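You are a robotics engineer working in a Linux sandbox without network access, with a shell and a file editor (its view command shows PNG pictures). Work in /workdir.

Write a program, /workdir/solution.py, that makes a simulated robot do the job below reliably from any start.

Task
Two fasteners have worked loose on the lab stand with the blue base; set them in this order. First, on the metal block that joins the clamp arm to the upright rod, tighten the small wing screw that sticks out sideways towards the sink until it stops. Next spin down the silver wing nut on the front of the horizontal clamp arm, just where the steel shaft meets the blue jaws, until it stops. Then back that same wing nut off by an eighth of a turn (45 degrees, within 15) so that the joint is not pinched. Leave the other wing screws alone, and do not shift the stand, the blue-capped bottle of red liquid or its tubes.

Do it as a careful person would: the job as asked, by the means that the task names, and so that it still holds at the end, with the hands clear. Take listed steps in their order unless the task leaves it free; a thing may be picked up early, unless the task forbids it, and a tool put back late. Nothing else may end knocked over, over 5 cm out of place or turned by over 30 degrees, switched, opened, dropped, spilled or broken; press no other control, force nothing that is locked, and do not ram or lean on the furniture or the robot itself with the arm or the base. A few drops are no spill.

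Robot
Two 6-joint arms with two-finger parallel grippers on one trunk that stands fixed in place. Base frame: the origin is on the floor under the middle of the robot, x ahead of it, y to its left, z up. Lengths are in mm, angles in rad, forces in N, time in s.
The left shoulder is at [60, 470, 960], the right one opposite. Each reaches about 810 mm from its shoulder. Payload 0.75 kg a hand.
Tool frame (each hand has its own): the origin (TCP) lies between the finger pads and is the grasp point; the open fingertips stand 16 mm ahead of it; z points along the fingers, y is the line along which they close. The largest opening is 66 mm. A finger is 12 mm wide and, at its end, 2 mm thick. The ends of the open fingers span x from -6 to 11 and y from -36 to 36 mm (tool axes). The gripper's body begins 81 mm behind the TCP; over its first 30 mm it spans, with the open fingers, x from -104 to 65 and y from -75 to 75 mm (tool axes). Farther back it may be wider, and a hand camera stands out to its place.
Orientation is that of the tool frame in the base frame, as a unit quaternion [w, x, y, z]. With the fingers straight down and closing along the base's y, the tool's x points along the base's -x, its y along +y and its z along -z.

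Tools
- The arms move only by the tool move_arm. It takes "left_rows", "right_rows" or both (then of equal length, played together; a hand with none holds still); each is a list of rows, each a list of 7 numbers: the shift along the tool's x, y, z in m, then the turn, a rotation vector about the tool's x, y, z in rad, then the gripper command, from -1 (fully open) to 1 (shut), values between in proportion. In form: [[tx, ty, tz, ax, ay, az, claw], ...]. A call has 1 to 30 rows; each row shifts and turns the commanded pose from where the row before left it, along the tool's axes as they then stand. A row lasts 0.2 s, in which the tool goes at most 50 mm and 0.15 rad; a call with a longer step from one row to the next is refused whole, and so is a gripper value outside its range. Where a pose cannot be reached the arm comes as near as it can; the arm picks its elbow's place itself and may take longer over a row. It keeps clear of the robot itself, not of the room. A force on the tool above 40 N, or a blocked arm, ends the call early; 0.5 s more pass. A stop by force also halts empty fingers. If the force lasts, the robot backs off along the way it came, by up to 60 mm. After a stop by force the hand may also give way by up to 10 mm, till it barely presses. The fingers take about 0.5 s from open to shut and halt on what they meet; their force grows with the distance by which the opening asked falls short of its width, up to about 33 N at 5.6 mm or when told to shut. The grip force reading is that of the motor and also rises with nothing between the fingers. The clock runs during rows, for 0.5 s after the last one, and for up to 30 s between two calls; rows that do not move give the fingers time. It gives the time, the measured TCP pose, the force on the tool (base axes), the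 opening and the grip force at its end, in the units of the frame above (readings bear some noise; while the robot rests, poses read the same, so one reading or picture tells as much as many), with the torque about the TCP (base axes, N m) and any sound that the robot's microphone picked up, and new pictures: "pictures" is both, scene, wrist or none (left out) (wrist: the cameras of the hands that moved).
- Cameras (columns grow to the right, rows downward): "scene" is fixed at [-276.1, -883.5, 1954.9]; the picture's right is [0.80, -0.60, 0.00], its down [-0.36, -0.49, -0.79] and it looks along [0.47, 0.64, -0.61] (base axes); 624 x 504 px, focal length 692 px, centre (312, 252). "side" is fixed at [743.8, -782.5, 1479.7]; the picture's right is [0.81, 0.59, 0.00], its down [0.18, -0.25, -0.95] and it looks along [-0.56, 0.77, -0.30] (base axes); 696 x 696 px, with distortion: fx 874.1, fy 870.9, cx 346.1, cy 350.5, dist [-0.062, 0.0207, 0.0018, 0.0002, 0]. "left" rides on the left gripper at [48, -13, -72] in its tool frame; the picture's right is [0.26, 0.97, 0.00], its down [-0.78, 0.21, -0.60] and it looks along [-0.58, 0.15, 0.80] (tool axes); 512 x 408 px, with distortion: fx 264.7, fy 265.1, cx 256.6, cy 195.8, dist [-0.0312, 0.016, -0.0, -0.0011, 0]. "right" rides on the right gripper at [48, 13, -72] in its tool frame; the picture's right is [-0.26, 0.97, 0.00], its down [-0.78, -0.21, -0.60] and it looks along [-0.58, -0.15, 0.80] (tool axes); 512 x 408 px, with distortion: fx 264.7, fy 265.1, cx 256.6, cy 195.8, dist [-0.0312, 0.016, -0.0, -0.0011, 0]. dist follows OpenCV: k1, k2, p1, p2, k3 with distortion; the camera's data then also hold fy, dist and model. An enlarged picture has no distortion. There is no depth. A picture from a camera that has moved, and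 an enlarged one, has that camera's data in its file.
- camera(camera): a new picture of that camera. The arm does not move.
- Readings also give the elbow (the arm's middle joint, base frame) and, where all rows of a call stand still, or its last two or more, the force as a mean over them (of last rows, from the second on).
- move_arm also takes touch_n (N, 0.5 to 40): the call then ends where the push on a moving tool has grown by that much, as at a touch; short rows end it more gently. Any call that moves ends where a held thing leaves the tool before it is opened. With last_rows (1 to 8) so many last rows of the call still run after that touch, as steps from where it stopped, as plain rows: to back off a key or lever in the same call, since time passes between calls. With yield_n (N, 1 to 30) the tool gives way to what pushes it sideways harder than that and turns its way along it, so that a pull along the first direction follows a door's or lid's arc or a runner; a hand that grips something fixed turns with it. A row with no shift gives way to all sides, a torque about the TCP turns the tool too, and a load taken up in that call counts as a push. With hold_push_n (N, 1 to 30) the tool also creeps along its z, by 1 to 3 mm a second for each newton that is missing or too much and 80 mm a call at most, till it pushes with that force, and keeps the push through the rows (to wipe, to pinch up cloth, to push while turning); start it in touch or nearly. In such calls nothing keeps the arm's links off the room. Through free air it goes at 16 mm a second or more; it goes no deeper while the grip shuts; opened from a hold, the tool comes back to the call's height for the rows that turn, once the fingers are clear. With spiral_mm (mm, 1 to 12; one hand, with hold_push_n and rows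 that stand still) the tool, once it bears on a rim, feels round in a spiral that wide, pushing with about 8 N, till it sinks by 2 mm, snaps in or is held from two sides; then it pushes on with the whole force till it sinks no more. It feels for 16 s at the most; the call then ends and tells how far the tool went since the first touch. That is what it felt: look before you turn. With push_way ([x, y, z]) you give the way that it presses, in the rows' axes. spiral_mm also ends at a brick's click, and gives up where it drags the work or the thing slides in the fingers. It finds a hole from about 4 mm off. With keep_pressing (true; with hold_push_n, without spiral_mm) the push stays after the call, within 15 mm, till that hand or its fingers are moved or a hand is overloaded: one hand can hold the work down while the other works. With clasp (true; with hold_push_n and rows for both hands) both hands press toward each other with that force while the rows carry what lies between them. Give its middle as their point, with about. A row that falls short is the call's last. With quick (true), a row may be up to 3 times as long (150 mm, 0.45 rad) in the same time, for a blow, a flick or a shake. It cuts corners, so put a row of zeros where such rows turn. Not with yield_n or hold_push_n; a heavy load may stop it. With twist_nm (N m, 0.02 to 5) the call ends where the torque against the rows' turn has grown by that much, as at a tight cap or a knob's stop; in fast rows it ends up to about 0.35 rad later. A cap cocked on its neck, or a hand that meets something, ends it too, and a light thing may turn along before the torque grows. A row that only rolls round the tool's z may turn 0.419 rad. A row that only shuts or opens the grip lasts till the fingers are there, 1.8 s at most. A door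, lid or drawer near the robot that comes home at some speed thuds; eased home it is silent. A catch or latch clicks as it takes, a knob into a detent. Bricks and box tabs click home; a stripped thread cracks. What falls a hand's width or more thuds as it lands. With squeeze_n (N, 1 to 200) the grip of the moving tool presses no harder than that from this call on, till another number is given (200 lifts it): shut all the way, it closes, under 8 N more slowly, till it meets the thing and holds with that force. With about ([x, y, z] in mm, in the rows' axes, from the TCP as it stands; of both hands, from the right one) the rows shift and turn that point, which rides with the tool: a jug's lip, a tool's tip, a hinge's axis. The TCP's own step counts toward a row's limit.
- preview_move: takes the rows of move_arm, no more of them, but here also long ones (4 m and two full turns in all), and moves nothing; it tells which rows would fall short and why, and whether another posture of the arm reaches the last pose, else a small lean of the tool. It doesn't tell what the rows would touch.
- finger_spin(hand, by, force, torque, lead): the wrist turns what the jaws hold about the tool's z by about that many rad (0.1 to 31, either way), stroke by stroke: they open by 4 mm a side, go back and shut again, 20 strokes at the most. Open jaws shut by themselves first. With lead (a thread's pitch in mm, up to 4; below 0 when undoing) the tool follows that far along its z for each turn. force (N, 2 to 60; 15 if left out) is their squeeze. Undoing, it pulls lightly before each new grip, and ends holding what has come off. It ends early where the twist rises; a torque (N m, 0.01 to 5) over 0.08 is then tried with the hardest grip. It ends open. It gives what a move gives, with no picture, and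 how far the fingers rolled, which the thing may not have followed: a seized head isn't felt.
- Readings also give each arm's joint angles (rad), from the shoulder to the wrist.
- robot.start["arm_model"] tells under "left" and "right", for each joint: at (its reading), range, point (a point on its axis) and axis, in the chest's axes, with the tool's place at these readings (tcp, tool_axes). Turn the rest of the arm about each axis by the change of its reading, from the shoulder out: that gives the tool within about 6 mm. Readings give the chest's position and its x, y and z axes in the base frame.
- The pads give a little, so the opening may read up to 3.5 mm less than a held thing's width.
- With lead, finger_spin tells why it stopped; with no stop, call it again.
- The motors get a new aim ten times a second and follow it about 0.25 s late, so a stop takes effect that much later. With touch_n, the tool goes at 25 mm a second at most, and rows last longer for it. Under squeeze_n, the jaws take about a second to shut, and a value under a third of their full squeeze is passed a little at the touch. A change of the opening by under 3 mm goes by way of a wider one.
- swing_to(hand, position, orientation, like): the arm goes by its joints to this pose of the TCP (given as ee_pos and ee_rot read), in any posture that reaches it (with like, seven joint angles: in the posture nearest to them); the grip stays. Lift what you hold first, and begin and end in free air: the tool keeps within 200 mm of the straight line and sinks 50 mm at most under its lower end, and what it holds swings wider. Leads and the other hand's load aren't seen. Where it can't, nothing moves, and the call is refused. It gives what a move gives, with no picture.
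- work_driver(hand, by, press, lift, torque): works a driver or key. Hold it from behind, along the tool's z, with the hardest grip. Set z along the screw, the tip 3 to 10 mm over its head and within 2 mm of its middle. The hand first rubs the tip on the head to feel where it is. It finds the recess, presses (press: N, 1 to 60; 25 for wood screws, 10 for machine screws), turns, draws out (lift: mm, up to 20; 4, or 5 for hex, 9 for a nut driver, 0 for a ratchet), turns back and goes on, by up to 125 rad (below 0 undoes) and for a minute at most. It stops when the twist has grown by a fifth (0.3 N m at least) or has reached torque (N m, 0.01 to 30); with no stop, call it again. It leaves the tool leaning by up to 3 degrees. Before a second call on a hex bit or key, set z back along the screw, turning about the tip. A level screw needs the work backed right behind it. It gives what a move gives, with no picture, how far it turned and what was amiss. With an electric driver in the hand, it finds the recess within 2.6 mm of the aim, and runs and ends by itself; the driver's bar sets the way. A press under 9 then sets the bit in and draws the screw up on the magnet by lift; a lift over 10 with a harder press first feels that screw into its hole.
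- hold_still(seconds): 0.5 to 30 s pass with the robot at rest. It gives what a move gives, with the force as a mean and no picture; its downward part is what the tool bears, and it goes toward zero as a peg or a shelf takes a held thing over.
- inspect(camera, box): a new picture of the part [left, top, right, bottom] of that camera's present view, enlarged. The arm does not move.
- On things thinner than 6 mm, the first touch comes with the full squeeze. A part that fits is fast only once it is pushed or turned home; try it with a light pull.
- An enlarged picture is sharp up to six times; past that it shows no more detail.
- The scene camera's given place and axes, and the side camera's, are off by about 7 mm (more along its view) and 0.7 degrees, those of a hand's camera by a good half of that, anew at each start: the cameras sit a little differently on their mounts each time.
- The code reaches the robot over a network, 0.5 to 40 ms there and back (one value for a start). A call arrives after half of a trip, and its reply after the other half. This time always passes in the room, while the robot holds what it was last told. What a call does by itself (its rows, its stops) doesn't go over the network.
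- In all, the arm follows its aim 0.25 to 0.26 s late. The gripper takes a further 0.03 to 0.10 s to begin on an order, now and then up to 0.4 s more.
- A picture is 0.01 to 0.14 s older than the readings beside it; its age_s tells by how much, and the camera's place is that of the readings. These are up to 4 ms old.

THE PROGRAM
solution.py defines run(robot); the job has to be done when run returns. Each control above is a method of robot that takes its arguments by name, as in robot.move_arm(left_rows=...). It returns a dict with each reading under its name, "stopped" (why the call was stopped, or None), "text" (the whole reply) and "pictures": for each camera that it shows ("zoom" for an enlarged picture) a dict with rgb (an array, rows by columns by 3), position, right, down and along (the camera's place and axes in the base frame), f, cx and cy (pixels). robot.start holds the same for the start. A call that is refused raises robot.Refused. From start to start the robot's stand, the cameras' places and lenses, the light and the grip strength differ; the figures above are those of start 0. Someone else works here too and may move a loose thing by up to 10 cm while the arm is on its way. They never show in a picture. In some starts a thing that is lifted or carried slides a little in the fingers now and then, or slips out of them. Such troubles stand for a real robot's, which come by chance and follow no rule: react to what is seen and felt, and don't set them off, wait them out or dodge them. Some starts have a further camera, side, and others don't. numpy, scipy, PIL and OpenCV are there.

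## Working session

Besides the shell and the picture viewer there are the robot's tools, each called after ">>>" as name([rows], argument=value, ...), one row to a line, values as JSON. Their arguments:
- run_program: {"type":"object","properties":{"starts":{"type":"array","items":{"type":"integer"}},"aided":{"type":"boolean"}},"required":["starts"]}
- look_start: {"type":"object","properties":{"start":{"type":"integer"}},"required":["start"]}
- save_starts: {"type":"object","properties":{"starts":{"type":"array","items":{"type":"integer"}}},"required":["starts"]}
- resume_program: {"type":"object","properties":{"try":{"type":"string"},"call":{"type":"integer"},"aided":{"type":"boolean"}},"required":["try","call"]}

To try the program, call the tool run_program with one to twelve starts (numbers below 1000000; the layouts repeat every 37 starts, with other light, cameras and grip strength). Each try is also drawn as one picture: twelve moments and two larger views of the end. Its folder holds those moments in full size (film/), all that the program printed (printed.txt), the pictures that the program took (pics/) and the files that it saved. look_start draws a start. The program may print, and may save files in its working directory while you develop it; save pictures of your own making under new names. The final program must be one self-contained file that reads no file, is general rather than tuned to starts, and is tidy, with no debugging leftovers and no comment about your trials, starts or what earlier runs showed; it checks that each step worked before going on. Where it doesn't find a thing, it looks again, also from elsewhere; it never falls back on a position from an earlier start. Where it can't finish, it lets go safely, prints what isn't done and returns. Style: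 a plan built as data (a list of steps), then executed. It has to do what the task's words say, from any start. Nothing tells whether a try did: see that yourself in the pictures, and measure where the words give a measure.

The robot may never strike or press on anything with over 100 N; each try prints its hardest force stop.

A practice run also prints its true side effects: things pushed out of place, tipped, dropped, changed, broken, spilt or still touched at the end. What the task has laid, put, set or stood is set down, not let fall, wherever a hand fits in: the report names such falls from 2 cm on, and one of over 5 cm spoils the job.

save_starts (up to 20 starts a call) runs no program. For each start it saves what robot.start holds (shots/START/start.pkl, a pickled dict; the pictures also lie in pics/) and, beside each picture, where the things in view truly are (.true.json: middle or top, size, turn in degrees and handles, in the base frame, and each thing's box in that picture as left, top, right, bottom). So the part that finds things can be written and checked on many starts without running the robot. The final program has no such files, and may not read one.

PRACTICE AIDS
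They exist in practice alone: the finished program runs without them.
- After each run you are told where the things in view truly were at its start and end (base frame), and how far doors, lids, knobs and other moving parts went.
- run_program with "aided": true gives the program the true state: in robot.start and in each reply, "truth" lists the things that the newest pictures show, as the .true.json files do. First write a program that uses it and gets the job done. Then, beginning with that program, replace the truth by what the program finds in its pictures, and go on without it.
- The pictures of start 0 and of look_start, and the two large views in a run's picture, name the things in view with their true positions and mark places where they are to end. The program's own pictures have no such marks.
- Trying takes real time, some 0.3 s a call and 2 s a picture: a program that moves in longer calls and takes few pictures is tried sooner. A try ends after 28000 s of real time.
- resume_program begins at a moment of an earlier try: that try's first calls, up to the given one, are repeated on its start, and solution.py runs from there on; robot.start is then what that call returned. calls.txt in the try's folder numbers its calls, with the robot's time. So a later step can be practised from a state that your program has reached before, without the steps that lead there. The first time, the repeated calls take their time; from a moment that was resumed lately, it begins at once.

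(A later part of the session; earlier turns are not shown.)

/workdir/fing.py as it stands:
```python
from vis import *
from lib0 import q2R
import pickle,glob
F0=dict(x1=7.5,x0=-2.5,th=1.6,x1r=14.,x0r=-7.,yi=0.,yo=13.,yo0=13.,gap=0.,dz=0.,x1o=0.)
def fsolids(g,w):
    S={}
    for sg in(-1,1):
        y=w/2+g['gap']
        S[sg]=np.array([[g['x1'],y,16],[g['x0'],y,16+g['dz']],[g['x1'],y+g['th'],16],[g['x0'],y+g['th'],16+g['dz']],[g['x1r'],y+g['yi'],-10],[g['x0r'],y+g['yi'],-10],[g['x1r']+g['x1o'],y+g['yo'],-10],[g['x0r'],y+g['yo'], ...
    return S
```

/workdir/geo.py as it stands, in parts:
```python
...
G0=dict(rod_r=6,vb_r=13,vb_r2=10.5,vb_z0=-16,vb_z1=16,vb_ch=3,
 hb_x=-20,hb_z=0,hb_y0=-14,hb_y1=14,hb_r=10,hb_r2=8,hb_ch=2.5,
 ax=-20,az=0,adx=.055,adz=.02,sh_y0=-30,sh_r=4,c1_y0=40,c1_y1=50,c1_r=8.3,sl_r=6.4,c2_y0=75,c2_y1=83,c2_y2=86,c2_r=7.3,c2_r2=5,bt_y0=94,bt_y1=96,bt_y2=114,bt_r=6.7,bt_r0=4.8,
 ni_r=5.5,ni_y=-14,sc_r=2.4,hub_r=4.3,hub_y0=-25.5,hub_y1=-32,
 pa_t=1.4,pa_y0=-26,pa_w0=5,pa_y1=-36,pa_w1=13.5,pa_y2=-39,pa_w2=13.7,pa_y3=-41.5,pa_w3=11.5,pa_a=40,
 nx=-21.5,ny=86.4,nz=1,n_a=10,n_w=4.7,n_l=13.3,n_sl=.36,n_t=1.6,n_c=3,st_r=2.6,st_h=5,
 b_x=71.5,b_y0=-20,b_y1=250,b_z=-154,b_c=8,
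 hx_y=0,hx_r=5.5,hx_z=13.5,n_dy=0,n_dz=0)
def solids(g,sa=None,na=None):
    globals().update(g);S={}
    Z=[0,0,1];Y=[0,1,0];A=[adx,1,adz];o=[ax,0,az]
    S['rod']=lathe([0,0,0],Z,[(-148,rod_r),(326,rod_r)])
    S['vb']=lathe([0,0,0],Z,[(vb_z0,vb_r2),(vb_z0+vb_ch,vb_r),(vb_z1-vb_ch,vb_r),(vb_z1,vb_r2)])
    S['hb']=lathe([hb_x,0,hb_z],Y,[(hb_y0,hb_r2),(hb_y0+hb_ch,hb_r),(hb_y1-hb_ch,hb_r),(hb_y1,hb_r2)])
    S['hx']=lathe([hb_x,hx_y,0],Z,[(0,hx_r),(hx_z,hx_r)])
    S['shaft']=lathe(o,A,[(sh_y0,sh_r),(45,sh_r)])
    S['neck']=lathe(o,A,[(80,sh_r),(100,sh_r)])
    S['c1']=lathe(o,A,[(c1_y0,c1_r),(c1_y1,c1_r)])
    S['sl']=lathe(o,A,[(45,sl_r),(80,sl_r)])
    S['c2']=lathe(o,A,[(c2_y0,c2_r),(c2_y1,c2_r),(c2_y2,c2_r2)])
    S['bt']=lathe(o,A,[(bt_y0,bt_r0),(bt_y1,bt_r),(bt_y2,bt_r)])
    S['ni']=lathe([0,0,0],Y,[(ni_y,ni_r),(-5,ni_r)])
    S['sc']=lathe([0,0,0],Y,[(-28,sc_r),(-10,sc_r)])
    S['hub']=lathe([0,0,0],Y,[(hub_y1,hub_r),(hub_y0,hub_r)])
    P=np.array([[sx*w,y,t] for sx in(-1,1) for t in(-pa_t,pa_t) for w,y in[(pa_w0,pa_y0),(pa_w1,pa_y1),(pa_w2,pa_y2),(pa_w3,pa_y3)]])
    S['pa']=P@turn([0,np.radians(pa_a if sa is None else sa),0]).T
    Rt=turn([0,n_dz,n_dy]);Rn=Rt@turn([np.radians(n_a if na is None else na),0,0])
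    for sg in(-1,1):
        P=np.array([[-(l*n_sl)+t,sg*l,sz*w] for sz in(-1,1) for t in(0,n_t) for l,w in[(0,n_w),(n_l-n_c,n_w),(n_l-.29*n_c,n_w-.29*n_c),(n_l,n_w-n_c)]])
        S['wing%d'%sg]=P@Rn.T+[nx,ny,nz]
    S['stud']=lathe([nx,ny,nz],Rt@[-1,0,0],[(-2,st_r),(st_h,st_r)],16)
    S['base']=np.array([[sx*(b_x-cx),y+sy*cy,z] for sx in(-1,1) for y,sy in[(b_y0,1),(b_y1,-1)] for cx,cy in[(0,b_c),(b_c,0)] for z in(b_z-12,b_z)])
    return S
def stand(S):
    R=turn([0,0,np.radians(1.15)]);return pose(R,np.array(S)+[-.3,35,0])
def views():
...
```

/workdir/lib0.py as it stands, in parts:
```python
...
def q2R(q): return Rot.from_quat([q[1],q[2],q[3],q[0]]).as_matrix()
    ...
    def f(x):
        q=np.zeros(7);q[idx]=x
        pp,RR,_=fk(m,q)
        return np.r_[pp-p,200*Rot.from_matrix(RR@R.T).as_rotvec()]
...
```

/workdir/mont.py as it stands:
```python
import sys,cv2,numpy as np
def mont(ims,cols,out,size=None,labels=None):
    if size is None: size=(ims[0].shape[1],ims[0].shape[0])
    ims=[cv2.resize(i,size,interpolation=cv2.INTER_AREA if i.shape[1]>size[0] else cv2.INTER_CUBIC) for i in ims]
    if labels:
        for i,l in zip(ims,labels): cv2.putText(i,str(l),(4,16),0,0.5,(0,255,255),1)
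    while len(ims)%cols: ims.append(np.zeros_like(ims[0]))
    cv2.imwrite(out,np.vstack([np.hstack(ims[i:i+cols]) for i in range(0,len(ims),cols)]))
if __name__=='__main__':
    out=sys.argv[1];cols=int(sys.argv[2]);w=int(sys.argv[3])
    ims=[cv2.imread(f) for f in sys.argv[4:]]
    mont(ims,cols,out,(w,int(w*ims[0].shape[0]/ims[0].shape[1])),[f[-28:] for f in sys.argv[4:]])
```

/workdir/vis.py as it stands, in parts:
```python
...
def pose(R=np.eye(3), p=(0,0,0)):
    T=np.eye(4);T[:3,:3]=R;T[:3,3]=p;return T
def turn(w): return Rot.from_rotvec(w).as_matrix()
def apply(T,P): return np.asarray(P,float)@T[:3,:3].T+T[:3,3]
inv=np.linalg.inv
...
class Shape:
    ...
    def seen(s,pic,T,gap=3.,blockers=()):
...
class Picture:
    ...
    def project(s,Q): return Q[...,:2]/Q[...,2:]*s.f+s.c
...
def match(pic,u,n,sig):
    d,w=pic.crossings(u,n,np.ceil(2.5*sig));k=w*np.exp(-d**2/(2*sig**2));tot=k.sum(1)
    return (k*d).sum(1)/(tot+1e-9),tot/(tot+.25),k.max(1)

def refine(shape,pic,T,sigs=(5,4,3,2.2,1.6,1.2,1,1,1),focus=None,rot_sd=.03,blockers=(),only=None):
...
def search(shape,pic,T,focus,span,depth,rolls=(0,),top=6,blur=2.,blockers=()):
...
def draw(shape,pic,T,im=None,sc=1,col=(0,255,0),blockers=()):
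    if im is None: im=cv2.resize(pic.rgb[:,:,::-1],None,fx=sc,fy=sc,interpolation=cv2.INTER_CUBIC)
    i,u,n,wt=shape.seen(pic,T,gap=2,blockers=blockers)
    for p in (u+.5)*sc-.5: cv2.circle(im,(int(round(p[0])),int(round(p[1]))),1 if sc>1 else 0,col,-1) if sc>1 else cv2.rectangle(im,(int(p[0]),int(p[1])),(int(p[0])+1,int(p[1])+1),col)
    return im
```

View /workdir/v/a.png

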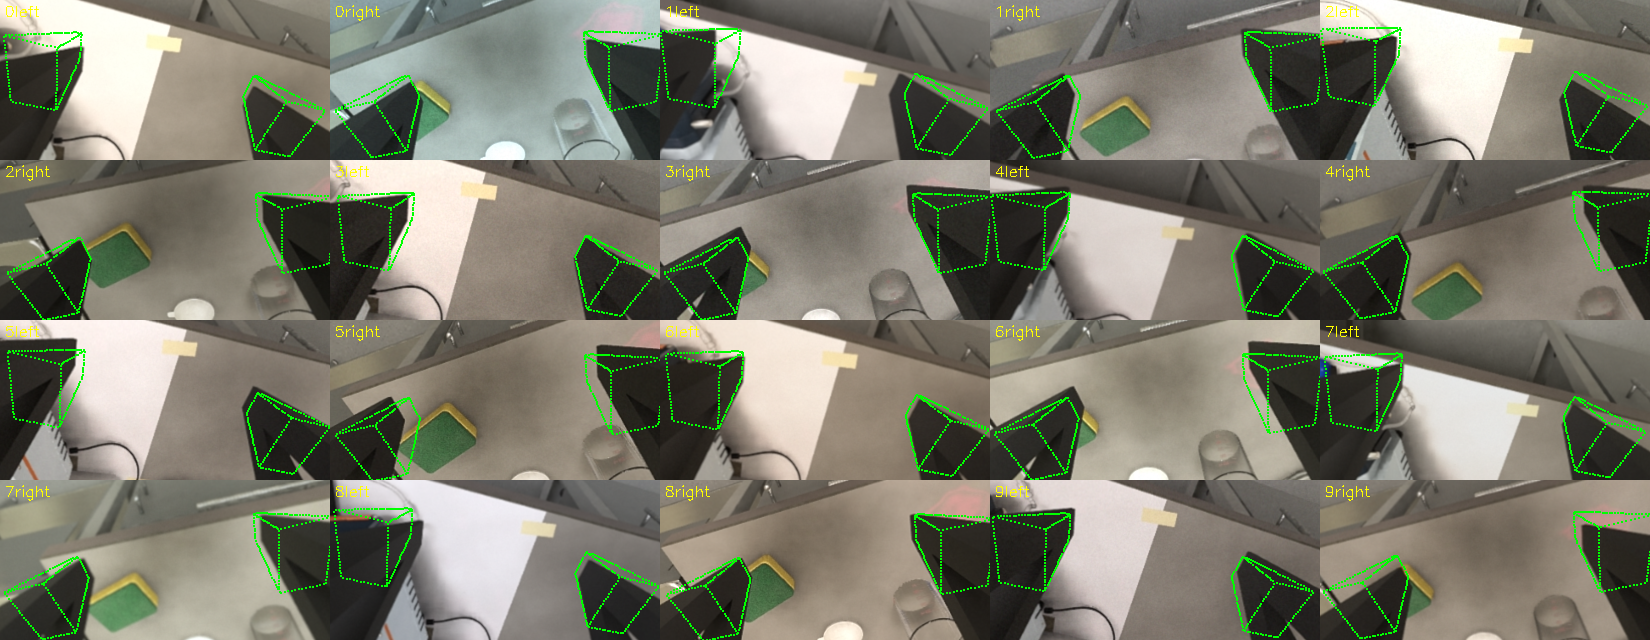

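```bash
cd /workdir; cat > ba.py <<'E'
from vis import *
def ba_step(g,keys,groups,make,sig,psd,select=None,shapes=None):
    """groups: dict(T=cam<-model, T0, prior(6 sd), obs=[(pic,arg,blockers)])"""
    K=len(keys);H=np.diag([1/psd(k)**2 for k in keys]);b=np.zeros(K);back=[];cache={};qs=[]
    for G in groups:
        T=G['T'];As=[];Bs=[];ds=[];Ws=[];q=[]
        for pic,arg,blk in G['obs']:
            if arg not in cache:
                sh=Shape(make(g,arg));dV=np.stack([(np.vstack(list(make({**g,k:g[k]+1e-4},arg).values()))-sh.V)/1e-4 for k in keys],-1);cache[arg]=sh,dV
            sh,dV=cache[arg];i,u,n,wt=sh.seen(pic,T,blockers=blk)
            if select: k=select(sh,i,wt,G);i,u,n,wt=i[k],u[k],n[k],wt[k]
            if len(i)<5: continue
            Q=apply(T,sh.P[i]);d,w,hit=match(pic,u,n,sig);q.append((hit*wt).sum()/wt.sum())
            nf=n*pic.f;Gm=np.column_stack([nf,-(nf*Q[:,:2]).sum(1)/Q[:,2]])/Q[:,2:]
            As.append(np.hstack([Gm,np.cross(Q,Gm)]));dP=dV[sh.a[i]]*(1-sh.t[i,:,None])+dV[sh.b[i]]*sh.t[i,:,None]
            Bs.append(np.einsum('ni,nik->nk',Gm@T[:3,:3],dP));ds.append(d);Ws.append(w*wt/(4*sig**2))
        A,B,d,W=np.vstack(As),np.vstack(Bs),np.concatenate(ds),np.concatenate(Ws);G['q']=np.mean(q)
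        D=T@inv(G['T0']);off=np.r_[D[:3,3],Rot.from_matrix(D[:3,:3]).as_rotvec()];pr=1/np.array(G['prior'])**2
        Haa=inv((A.T*W)@A+np.diag(pr));Hab=(A.T*W)@B;ba=(A.T*W)@d-pr*off
        H+=(B.T*W)@B-Hab.T@Haa@Hab;b+=(B.T*W)@d-Hab.T@Haa@ba;back.append((Haa,Hab,ba))
    x=np.linalg.solve(H,b)
    for G,(Haa,Hab,ba) in zip(groups,back):
        y=Haa@(ba-Hab@x);G['T']=pose(turn(y[3:]),y[:3])@G['T']
    return {**g,**{k:g[k]+v for k,v in zip(keys,x)}}
E
sed -i 's/,-10\]/,-24]/g; s/^F0=.*/F0=dict(x1=7.5,x0=-3.,th=1.6,x1r=17.5,x0r=-9.5,yi=0.,yo=19.,yo0=13.,gap=0.,dz=0.,x1o=0.)/' fing.py
cat > t.py <<'E'
from fing import *
from ba import *
from mont import mont
np.set_printoptions(precision=2,suppress=True,linewidth=200)
groups=[]
def sel(sh,i,wt,G): return (wt==1)&(sh.P[i,2]>-23.5)
def init(pic,T0,w):
    sh=Shape(fsolids(F0,w));i,u,n,wt=sh.seen(pic,T0);k=sel(sh,i,wt,0);i,n=i[k],n[k]
    out=(sh.n1[i]+sh.n2[i])@T0[:3,:3].T;Q=apply(T0,sh.P[i]);n=n*np.sign(((pic.project(Q+.1*out)-pic.project(Q))*n).sum(1))[:,None]
    im=cv2.GaussianBlur(np.log(np.minimum(pic.rgb.max(2),110).astype(np.float32)+20),(0,0),2);F=np.dstack([cv2.Sobel(im,-1,1,0),cv2.Sobel(im,-1,0,1)])
    g=np.arange(-12,12.1,.75);S=np.stack(np.meshgrid(g,g,np.arange(-20,20.1,2)),-1).reshape(-1,3)
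    sc=cv2.remap(F,pic.project(Q[None]+S[:,None]).astype(np.float32),None,0).reshape(len(S),-1)@n.ravel()
    return pose(p=S[sc.argmax()])@T0
import os
for st in sorted(int(x) for x in os.listdir('shots')):
    s=pickle.load(open(f'shots/{st}/start.pkl','rb'))
    for h in('left','right'):
        pic=Picture(s['pictures'][h]);T0=inv(pic.place)@pose(q2R(s[h+'_ee_rot']),s[h+'_ee_pos'])
        obs=[(pic,66.,())];f=f'runs/005_start{st}/pics.pkl'
        if os.path.exists(f):
            obs+=[(Picture(p['cam']),p['w'],()) for p in pickle.load(open(f,'rb')) if p['hand']==h and p['tag'] in('f66','f23','f6','nearz23','survey','turnz')]
        groups.append(dict(T=init(pic,T0,66),T0=T0,prior=[3,3,6,.005,.005,.005],obs=obs,name=f'{st}{h}'))
g=dict(F0);keys=[k for k in F0 if k not in('yo0','dz','x1o')]
for sig in (4,3,3,2,2,1.5,1.5,1.2,1.2,1.2,1.2,1.2,1.2,1.2):
    g=ba_step(g,keys,groups,fsolids,sig,lambda k:1.,sel)
print({k:round(float(v),2) for k,v in g.items()})
for j in (0,1):
    D=np.array([(G['T']@inv(G['T0']))[:3,3] for G in groups[j::2]]);print(D.mean(0),D.std(0),np.abs(D).max(0));print(np.sort([G['q'] for G in groups[j::2]])[::6])
    print(np.mean([inv(G['T'])[:3,3] for G in groups[j::2]],0),np.std([inv(G['T'])[:3,3] for G in groups[j::2]],0),np.mean([inv(G['T0'])[:3,3] for G in groups[j::2]],0))
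ims=[]
for G in groups:
    if G['name'] in('5right','1left'):
        for pic,w,_ in G['obs'][1:6]: ims.append(draw(Shape(fsolids(g,w)),pic,G['T']));print(w,end=' ')
mont(ims,5,'v/a.png',(384,307))
pickle.dump((g,{G['name']:G['T'] for G in groups}),open('fing.pkl','wb'))
E
time python3 t.py
```

```text
{'x1': 8.3, 'x0': -1.62, 'th': 1.65, 'x1r': 16.28, 'x0r': -15.45, 'yi': 3.71, 'yo': 19.23, 'yo0': 13.0, 'gap': -0.09, 'dz': 0.0, 'x1o': 0.0}
[ 0.32  0.87 -0.78] [2.43 2.13 4.42] [ 6.8   5.17 15.26]
[0.85 0.89 0.9  0.92 0.93 0.95 0.96]
[ 48.51 -13.3  -72.44] [3.3  2.37 3.57] [ 48.37 -12.93 -73.59]
[ 0.21 -0.7   0.08] [1.94 2.44 4.49] [ 4.06  5.66 13.22]
[0.83 0.92 0.94 0.94 0.94 0.95 0.96]
[ 47.88  12.53 -72.29] [2.86 2.04 4.2 ] [ 48.33  12.87 -71.8 ]
66.0 22.8 5.8 66.0 23.2 66.0 22.8 7.5 65.6 22.8 
real	0m42.392s
user	0m40.046s
sys	0m7.472s
```

View /workdir/v/a.png

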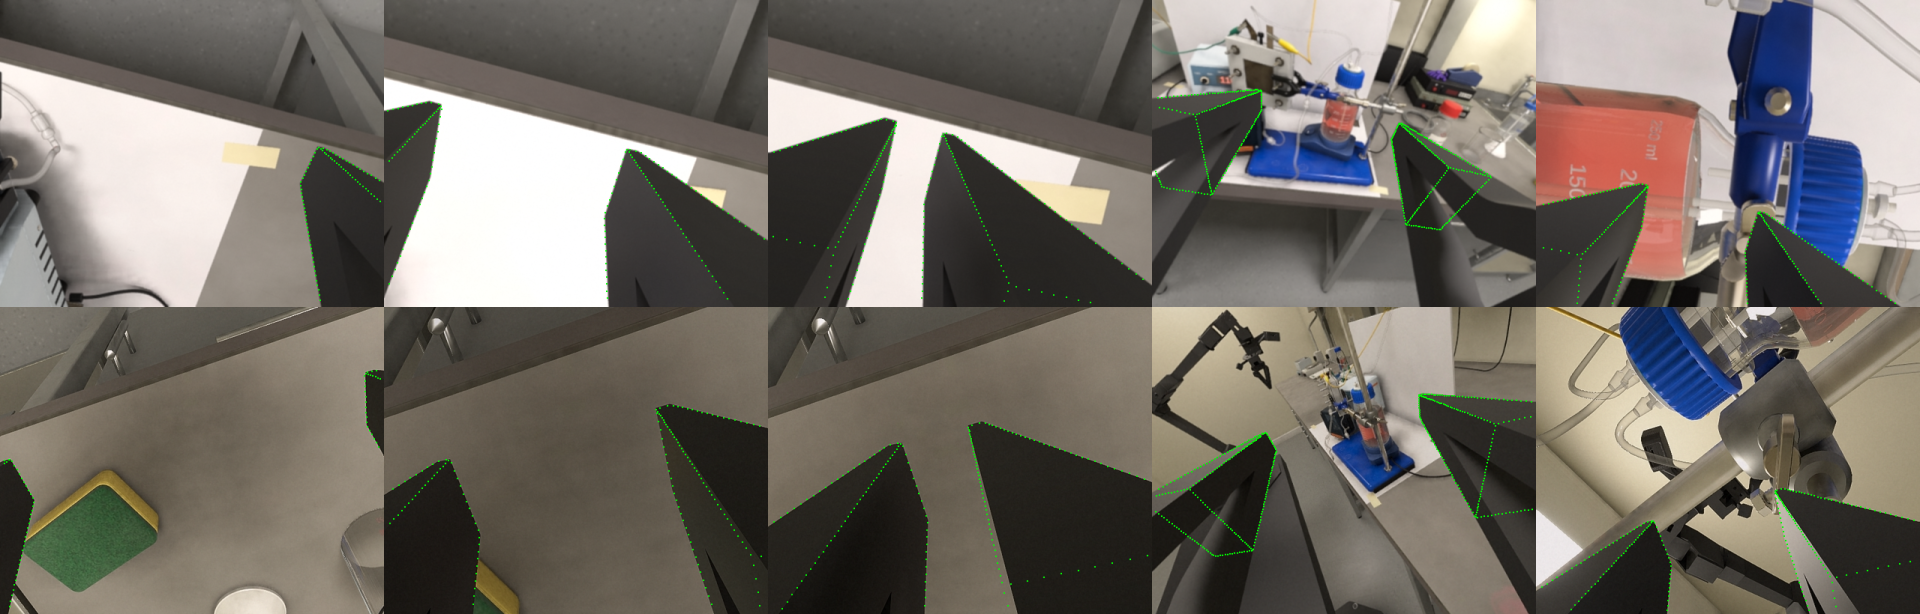

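```bash
cd /workdir; cat >> fing.py <<'E'
def fblock(w):
    S={}
    for sg in(-1,1):
        y=w/2
        S[sg]=np.array([[8.3,y,16],[-1.6,y,16],[8.3,y+1.65,16],[-1.6,y+1.65,16],[24,y+7,-62],[-28.6,y+7,-62],[24,y+36,-62],[-28.6,y+36,-62]])*[1,sg,1]
    return Shape(S,10)
E
cat > t.py <<'E'
from geo import *
from fing import fblock
from ba import *
from mont import mont
FT=pickle.load(open('fing.pkl','rb'))[1]
import re
V=views();groups=[]
make=lambda g,a:solids(g)
def sel(sh,i,wt,G):
    b=sh.part[i]==sh.names.index('base');P=sh.P[i]
    return ~(b&((P[:,0]>20)&(P[:,1]>20)|(P[:,1]>200)))&~((sh.part[i]==sh.names.index('bt'))&(P[:,1]>112))
g=dict(G0);sh=Shape(solids(g))
for v in V:
    if v['tag'] in('scene','side'):
        pic=Picture(v['cam']);T0=inv(pic.place)@stand(v['S'])
        T,q=max((refine(sh,pic,t_,rot_sd=.002) for t_ in search(sh,pic,T0,[0,0,0],25,0,blur=2.5)),key=lambda x:x[1])
        groups.append(dict(T=T,T0=T0,prior=[5,5,9,.01,.01,.01],obs=[(pic,0,())],name=v['name']))
keys=[k for k in G0 if k not in('n_dy','n_dz','bt_y2')]
psd=lambda k: .02 if k in('adx','adz','n_sl') else 2 if k in('pa_a','n_a') or k[:2]=='b_' else .5
for sig in (5,4,4,3,3,2,2,1.5,1.5): g=ba_step(g,keys,groups,make,sig,psd,sel)
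print({k:round(float(v),2) for k,v in g.items()});print([round(G['q'],2) for G in groups])
sh=Shape(solids(g));ims=[];lab=[]
for v in V:
    if v['tag'] in('scene','side'): continue
    pic=Picture(v['cam']);T0=inv(pic.place)@stand(v['S']);blk=[(fblock(66),FT[re.match(r'\d+',v['name']).group()+v['hand']])]
    foc=[0,-10,0] if v['hand']=='right' else [-18,80,0];sc=pic.f[0]/apply(T0,foc)[2]
    if v['tag']=='z4': T0=T0@pose(p=[16,0,8] if v['hand']=='right' else [0,0,0])
    T=T0
    try:
        for rep in range(2):
            T,q=max((refine(sh,pic,t_,sigs=tuple(max(1,sc/4)*np.array([5,4,3,2.2,1.6,1.2,1,1,1])),rot_sd=.05,blockers=blk) for t_ in search(sh,pic,T,foc,[28,8][rep],[18,10][rep],rolls=(-.06,0,.06),blur=max(2,sc*[.9,.5][rep]),blockers=blk,top=5)),key=lambda x:x[1])
    except Exception as e: print(v['name'],e);continue
    groups.append(dict(T=T,T0=T,prior=[30,30,30,.1,.1,.1],obs=[(pic,0,blk)],name=v['name'],q=q));print(v['name'],round(q,2),end='; ')
pickle.dump((g,[{k:v for k,v in G.items() if k!='obs'} for G in groups]),open('ba1.pkl','wb'))
E
time python3 t.py
```

```text
{'rod_r': 5.85, 'vb_r': 12.78, 'vb_r2': 10.49, 'vb_z0': -14.96, 'vb_z1': 14.97, 'vb_ch': 2.41, 'hb_x': -19.56, 'hb_z': -1.42, 'hb_y0': -14.32, 'hb_y1': 14.21, 'hb_r': 10.07, 'hb_r2': 7.92, 'hb_ch': 2.08, 'ax': -19.3, 'az': -1.29, 'adx': 0.04, 'adz': 0.02, 'sh_y0': -29.99, 'sh_r': 4.05, 'c1_y0': 40.88, 'c1_y1': 50.01, 'c1_r': 8.48, 'sl_r': 6.18, 'c2_y0': 76.05, 'c2_y1': 85.12, 'c2_y2': 85.93, 'c2_r': 7.53, 'c2_r2': 4.83, 'bt_y0': 94.25, 'bt_y1': 93.6, 'bt_y2': 114.0, 'bt_r': 6.36, 'bt_r0': 4.81, 'ni_r': 5.99, 'ni_y': -13.31, 'sc_r': 1.22, 'hub_r': 4.64, 'hub_y0': -25.18, 'hub_y1': -32.92, 'pa_t': 1.46, 'pa_y0': -25.76, 'pa_w0': 5.58, 'pa_y1': -35.05, 'pa_w1': 12.62, 'pa_y2': -37.63, 'pa_w2':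 12.13, 'pa_y3': -39.81, 'pa_w3': 10.54, 'pa_a': 40.15, 'nx': -20.62, 'ny': 86.87, 'nz': 0.8, 'n_a': 12.82, 'n_w': 4.19, 'n_l': 13.57, 'n_sl': 0.35, 'n_t': 0.97, 'n_c': 3.26, 'st_r': 2.53, 'st_h': 5.3, 'b_x': 70.47, 'b_y0': -18.64, 'b_y1': 250.0, 'b_z': -160.29, 'b_c': 8.29, 'hx_y': 0.13, 'hx_r': 5.46, 'hx_z': 12.44, 'n_dy': 0.0, 'n_dz': 0.0}
[np.float64(0.61), np.float64(0.6), np.float64(0.6), np.float64(0.6), np.float64(0.67), np.float64(0.55), np.float64(0.57), np.float64(0.55)]
0rsurvey 0.51; 0rmidup 0.46; 0rmid 0.56; 0rmidz 0.59; 0rnear 0.51; 0rnearz 0.54; 0rturnz 0.54; 0rtop 0.5; 0rtopz 0.5; 0lsurvey 0.47; 0lmidup 0.44; 0lmid 0.42; 0lmidz 0.45; 0lnear 0.42; 0lnearz 0.4; 0lturnz 0.55; 0ltop 0.44; 0ltopz 0.44; 1rsurvey 0.46; 1rmidup 0.47; 1rmid 0.53; 1rmidz 0.52; 1rnear 0.53; 1rnearz 0.51; 1rturnz 0.52; 1rtop 0.49; 1rtopz 0.51; 1lsurvey 0.42; 1lmidup 0.44; 1lmid 0.41; 1lmidz 0.43; 1lnear 0.39; 1lnearz 0.37; 1lturnz 0.49; 1ltop 0.4; 1ltopz 0.39; 18rsurvey 0.5; 18rmidup 0.47; 18rmid 0.41; 18rmidz 0.57; 18rnear 0.53; 18rnearz 0.53; 18rturnz 0.54; 18rtop 0.51; 18rtopz 0.52; 18lsurvey 0.47; 18lmidup 0.35; 18lmid 0.4; 18lmidz 0.4; 18lnear 0.42; 18lnearz 0.38; 18lturnz 0.54; 18ltop 0.42; 18ltopz 0.37; 5rsurvey 0.48; 5rmidup 0.47; 5rmid 0.52; 5rmidz 0.6; 5rnear 0.53; 5rnearz 0.56; 5rturnz 0.58; 5rtop 0.53; 5rtopz 0.21; 5lsurvey 0.31; 5lmidup 0.26; 5lmid 0.17; 5lmidz 0.18; 5lnear 0.19; 5lnearz 0.21; 5lturnz 0.25; 5ltop 0.46; 5ltopz 0.37; 2r3 0.62; 2r6 0.52; 2r9 0.57; 2r12 0.56; 2r15 0.59; 2r18 0.65; 2r21 0.66; 2r24 0.61; 2r27 0.57; 2r30 0.63; 2l64 0.59; 2l67 0.53; 2l70 0.51; 2l73 0.49; 2l76 0.43; 2l79 0.55; 2l82 0.47; 2l85 0.42; 2l88 0.49; 2l91 0.54; 2l94 0.58; 
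real	2m21.394s
user	3m16.767s
sys	0m1.472s
```

```bash
cd /workdir; cat > ba2.py <<'E'
from geo import *
from fing import fblock
from ba import *
from mont import mont
import re,sys
FT=pickle.load(open('fing.pkl','rb'))[1]
g,groups=pickle.load(open(sys.argv[1],'rb'));V={v['name']:v for v in views()}
g={**G0,**g,**eval(sys.argv[3])}
groups=[G for G in groups if G['q']>.345]
for G in groups:
    v=V[G['name']];G['obs']=[(Picture(v['cam']),0,() if v['tag'] in('scene','side') else [(fblock(66),FT[re.match(r'\d+',v['name']).group()+v['hand']])])]
make=lambda g,a:solids(g)
def sel(sh,i,wt,G):
    b=sh.part[i]==sh.names.index('base');P=sh.P[i]
    return ~(b&((P[:,0]>20)&(P[:,1]>20)|(P[:,1]>200)&(P[:,0]>-20)|(wt<1)))&~((sh.part[i]==sh.names.index('bt'))&(P[:,1]>112))
keys=[k for k in G0 if k not in('bt_y2','sc_r')]
psd=lambda k: .02 if k in('adx','adz','n_sl','n_dy','n_dz') else 2 if k in('pa_a','n_a') or k[:2]=='b_' else .5
for sig in eval(sys.argv[4]): g=ba_step(g,keys,groups,make,sig,psd,sel)
print({k:round(float(v),3 if abs(v)<.5 else 2) for k,v in g.items()});print(np.round([G['q'] for G in groups],2))
pickle.dump((g,[{k:v for k,v in G.items() if k!='obs'} for G in groups]),open(sys.argv[2],'wb'))
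sh=Shape(solids(g));ims=[];lab=[]
for G in groups:
    if G['name'] in ('2r21','2r15','2l64','2l82','2l85','1lnearz','0rmidup','0lmidup'):
        ims.append(draw(sh,G['obs'][0][0],G['T']));lab.append(G['name'])
mont(ims,4,'v/a.png',(500,400),lab)
E
time python3 ba2.py ba1.pkl ba2.pkl "dict(sc_r=2.3,bt_y0=93,bt_y1=95,c2_y1=83.5,c2_y2=86,n_t=1.5,n_w=4.5)" "(4,4,3,3,3,2.5,2.5,2,2,2,1.5,1.5,1.5,1.2,1.2,1.2)"
```

```text
{'rod_r': 5.88, 'vb_r': 12.83, 'vb_r2': 10.4, 'vb_z0': -15.2, 'vb_z1': 14.72, 'vb_ch': 2.52, 'hb_x': -19.56, 'hb_z': -1.64, 'hb_y0': -14.52, 'hb_y1': 14.04, 'hb_r': 10.09, 'hb_r2': 7.9, 'hb_ch': 2.18, 'ax': -19.18, 'az': -1.46, 'adx': 0.038, 'adz': 0.018, 'sh_y0': -29.93, 'sh_r': 4.13, 'c1_y0': 40.66, 'c1_y1': 49.8, 'c1_r': 8.52, 'sl_r': 6.4, 'c2_y0': 75.86, 'c2_y1': 85.0, 'c2_y2': 86.92, 'c2_r': 7.49, 'c2_r2': 6.18, 'bt_y0': 94.52, 'bt_y1': 94.8, 'bt_y2': 114.0, 'bt_r': 6.51, 'bt_r0': 4.33, 'ni_r': 6.04, 'ni_y': -13.21, 'sc_r': 2.3, 'hub_r': 4.67, 'hub_y0': -25.43, 'hub_y1': -32.7, 'pa_t': 1.35, 'pa_y0': -26.3, 'pa_w0': 5.94, 'pa_y1': -34.51, 'pa_w1': 12.23, 'pa_y2': -37.16, 'pa_w2': 12.6, 'pa_y3': -39.94, 'pa_w3': 10.5, 'pa_a': 39.95, 'nx': -19.98, 'ny': 86.5, 'nz': 0.409, 'n_a': 15.46, 'n_w': 4.36, 'n_l': 13.91, 'n_sl': 0.394, 'n_t': 1.65, 'n_c': 4.03, 'st_r': 2.73, 'st_h': 6.0, 'b_x': 69.75, 'b_y0': -18.77, 'b_y1': 251.22, 'b_z': -160.38, 'b_c': 8.76, 'hx_y': -0.141, 'hx_r': 5.5, 'hx_z': 12.01, 'n_dy': 0.021, 'n_dz': -0.062}
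[0.57 0.58 0.57 0.57 0.65 0.57 0.55 0.56 0.56 0.53 0.56 0.64 0.52 0.58
 0.58 0.54 0.55 0.54 0.49 0.48 0.55 0.49 0.46 0.59 0.48 0.53 0.53 0.56
 0.56 0.56 0.54 0.55 0.56 0.56 0.57 0.49 0.47 0.5  0.57 0.44 0.46 0.58
 0.45 0.53 0.57 0.57 0.56 0.61 0.55 0.58 0.59 0.54 0.56 0.52 0.39 0.46
 0.54 0.45 0.5  0.6  0.46 0.52 0.52 0.51 0.54 0.64 0.56 0.63 0.62 0.58
 0.53 0.49 0.63 0.47 0.54 0.5  0.49 0.61 0.58 0.6  0.49 0.64 0.57 0.58
 0.59 0.51 0.49 0.58 0.52 0.49 0.55 0.52 0.56]
real	0m39.355s
user	1m8.248s
sys	0m0.993s
```

View /workdir/v/a.png

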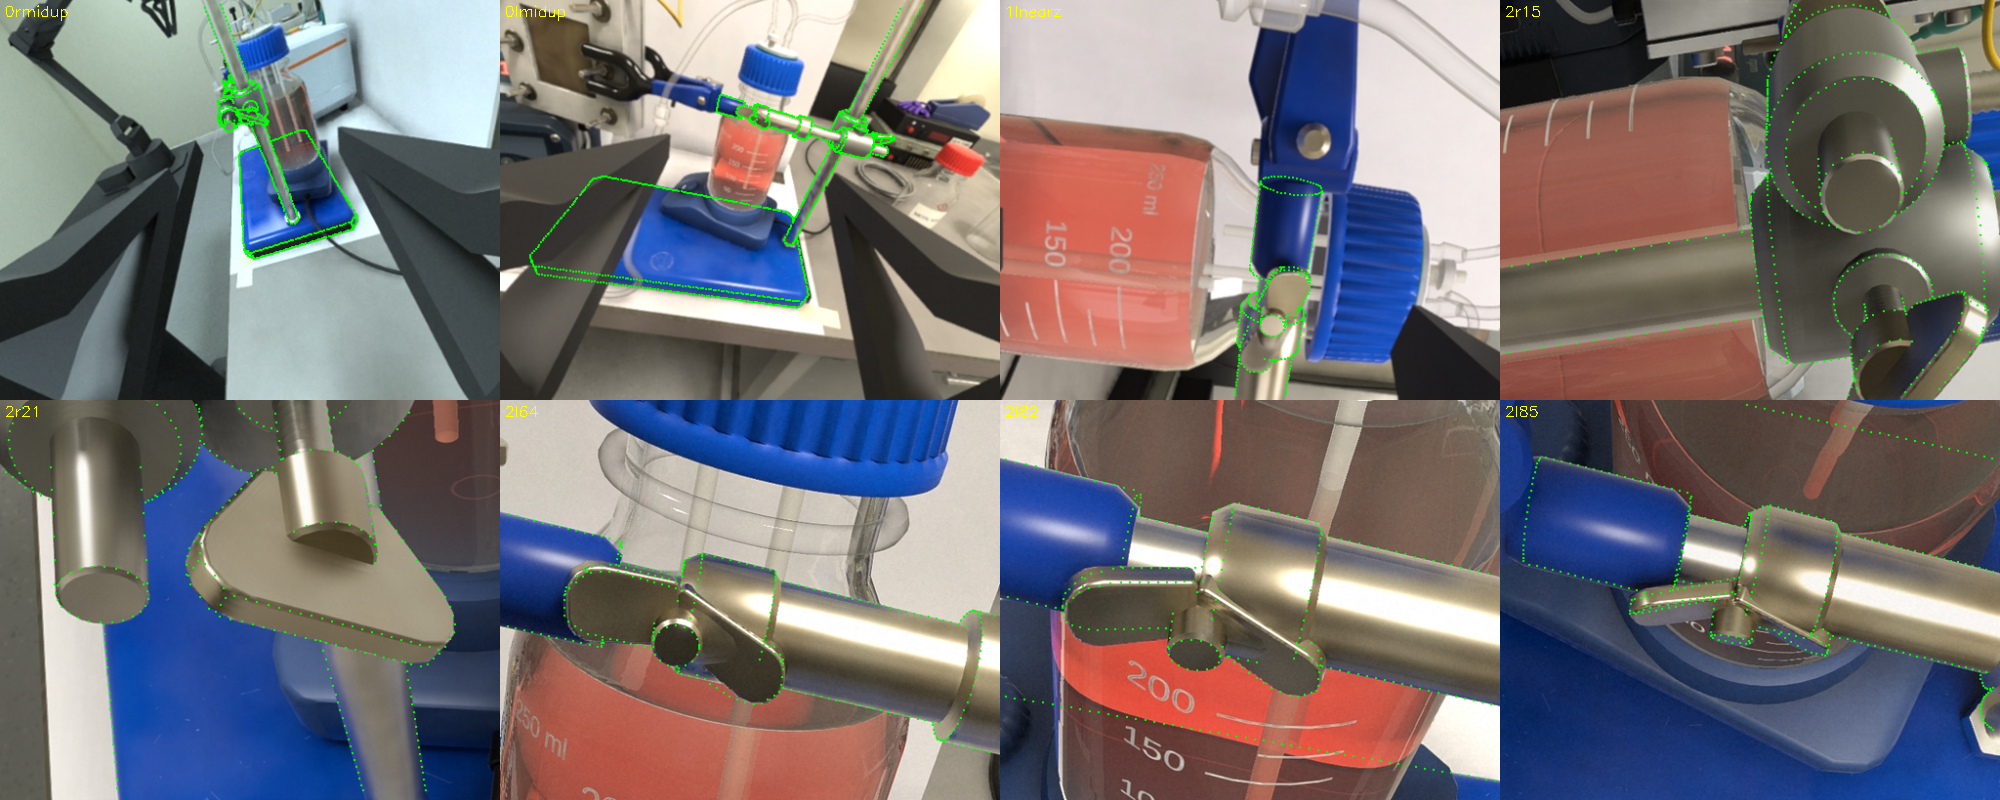

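```bash
cd /workdir; python3 - <<'E'
s=open('geo.py').read()
s=s.replace("n_dy=0,n_dz=0)","n_dy=0,n_dz=0,n_tw=0,n_w0=4.4,pa_y4=-39,pa_w4=12)")
s=s.replace("[-(l*n_sl)+t,sg*l,sz*w]","[-(l*n_sl)+t+n_tw*sg*sz*w,sg*l,sz*w]").replace("[(0,n_w),","[(0,n_w0),")
s=s.replace("(pa_w3,pa_y3)]","(pa_w4,pa_y4),(pa_w3,pa_y3)]")
open('geo.py','w').write(s)
s=open('ba2.py').read()
s=s.replace("not in('bt_y2','sc_r')","not in('bt_y2','sc_r','n_dy','n_dz','bt_r0')").replace("'n_sl','n_dy'","'n_sl','n_tw','n_dy'")
s=s.replace("('2r21','2r15','2l64','2l82','2l85','1lnearz','0rmidup','0lmidup')","('2l70','2l76','2l82','2l85')")
open('ba2.py','w').write(s)
E
time python3 ba2.py ba2.pkl ba3.pkl "dict(n_dy=0,n_dz=0,n_tw=.2,n_a=13,n_w=4.6,bt_y0=94.5,bt_y1=96,bt_r0=5.3,pa_y2=-36,pa_w2=12.9,pa_y4=-38.6,pa_w4=12.3,pa_y1=-33.8,pa_w1=11.9)" "(4,3,3,3,2.5,2.5,2.5,2,2,2,2,2,1.5,1.5,1.5,1.5,1.2,1.2,1.2,1.2,1.2,1.2)"
```

```text
{'rod_r': 5.91, 'vb_r': 12.92, 'vb_r2': 10.42, 'vb_z0': -15.22, 'vb_z1': 14.78, 'vb_ch': 2.81, 'hb_x': -19.6, 'hb_z': -1.63, 'hb_y0': -14.49, 'hb_y1': 14.11, 'hb_r': 10.11, 'hb_r2': 7.92, 'hb_ch': 2.19, 'ax': -19.19, 'az': -1.45, 'adx': 0.039, 'adz': 0.018, 'sh_y0': -29.95, 'sh_r': 4.15, 'c1_y0': 40.78, 'c1_y1': 49.95, 'c1_r': 8.53, 'sl_r': 6.41, 'c2_y0': 76.05, 'c2_y1': 85.24, 'c2_y2': 87.12, 'c2_r': 7.51, 'c2_r2': 6.2, 'bt_y0': 94.86, 'bt_y1': 97.21, 'bt_y2': 114.0, 'bt_r': 6.53, 'bt_r0': 5.3, 'ni_r': 6.06, 'ni_y': -13.19, 'sc_r': 2.3, 'hub_r': 4.68, 'hub_y0': -25.44, 'hub_y1': -32.72, 'pa_t': 1.34, 'pa_y0': -26.35, 'pa_w0': 5.95, 'pa_y1': -33.7, 'pa_w1': 11.73, 'pa_y2': -35.69, 'pa_w2': 12.55, 'pa_y3': -40.01, 'pa_w3': 10.44, 'pa_a': 40.01, 'nx': -20.24, 'ny': 86.6, 'nz': 0.257, 'n_a': 16.04, 'n_w': 4.25, 'n_l': 13.76, 'n_sl': 0.374, 'n_t': 0.424, 'n_c': 3.6, 'st_r': 2.69, 'st_h':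 5.8, 'b_x': 69.96, 'b_y0': -18.71, 'b_y1': 252.46, 'b_z': -160.9, 'b_c': 8.85, 'hx_y': -0.086, 'hx_r': 5.52, 'hx_z': 12.06, 'n_dy': 0.0, 'n_dz': 0.0, 'n_tw': 0.269, 'n_w0': 4.5, 'pa_y4': -37.63, 'pa_w4': 12.41}
[0.56 0.6  0.58 0.59 0.65 0.57 0.58 0.56 0.56 0.55 0.55 0.64 0.53 0.59
 0.58 0.54 0.55 0.55 0.51 0.49 0.59 0.51 0.51 0.62 0.48 0.53 0.53 0.57
 0.54 0.58 0.55 0.55 0.56 0.57 0.59 0.49 0.47 0.51 0.62 0.46 0.5  0.63
 0.46 0.54 0.57 0.57 0.56 0.61 0.55 0.59 0.6  0.54 0.57 0.53 0.5  0.48
 0.58 0.48 0.54 0.64 0.46 0.55 0.51 0.52 0.53 0.65 0.56 0.63 0.63 0.59
 0.53 0.56 0.65 0.48 0.55 0.52 0.51 0.63 0.62 0.61 0.5  0.65 0.64 0.62
 0.62 0.58 0.51 0.62 0.6  0.49 0.6  0.56 0.62]
real	0m51.221s
user	1m29.193s
sys	0m0.992s
```

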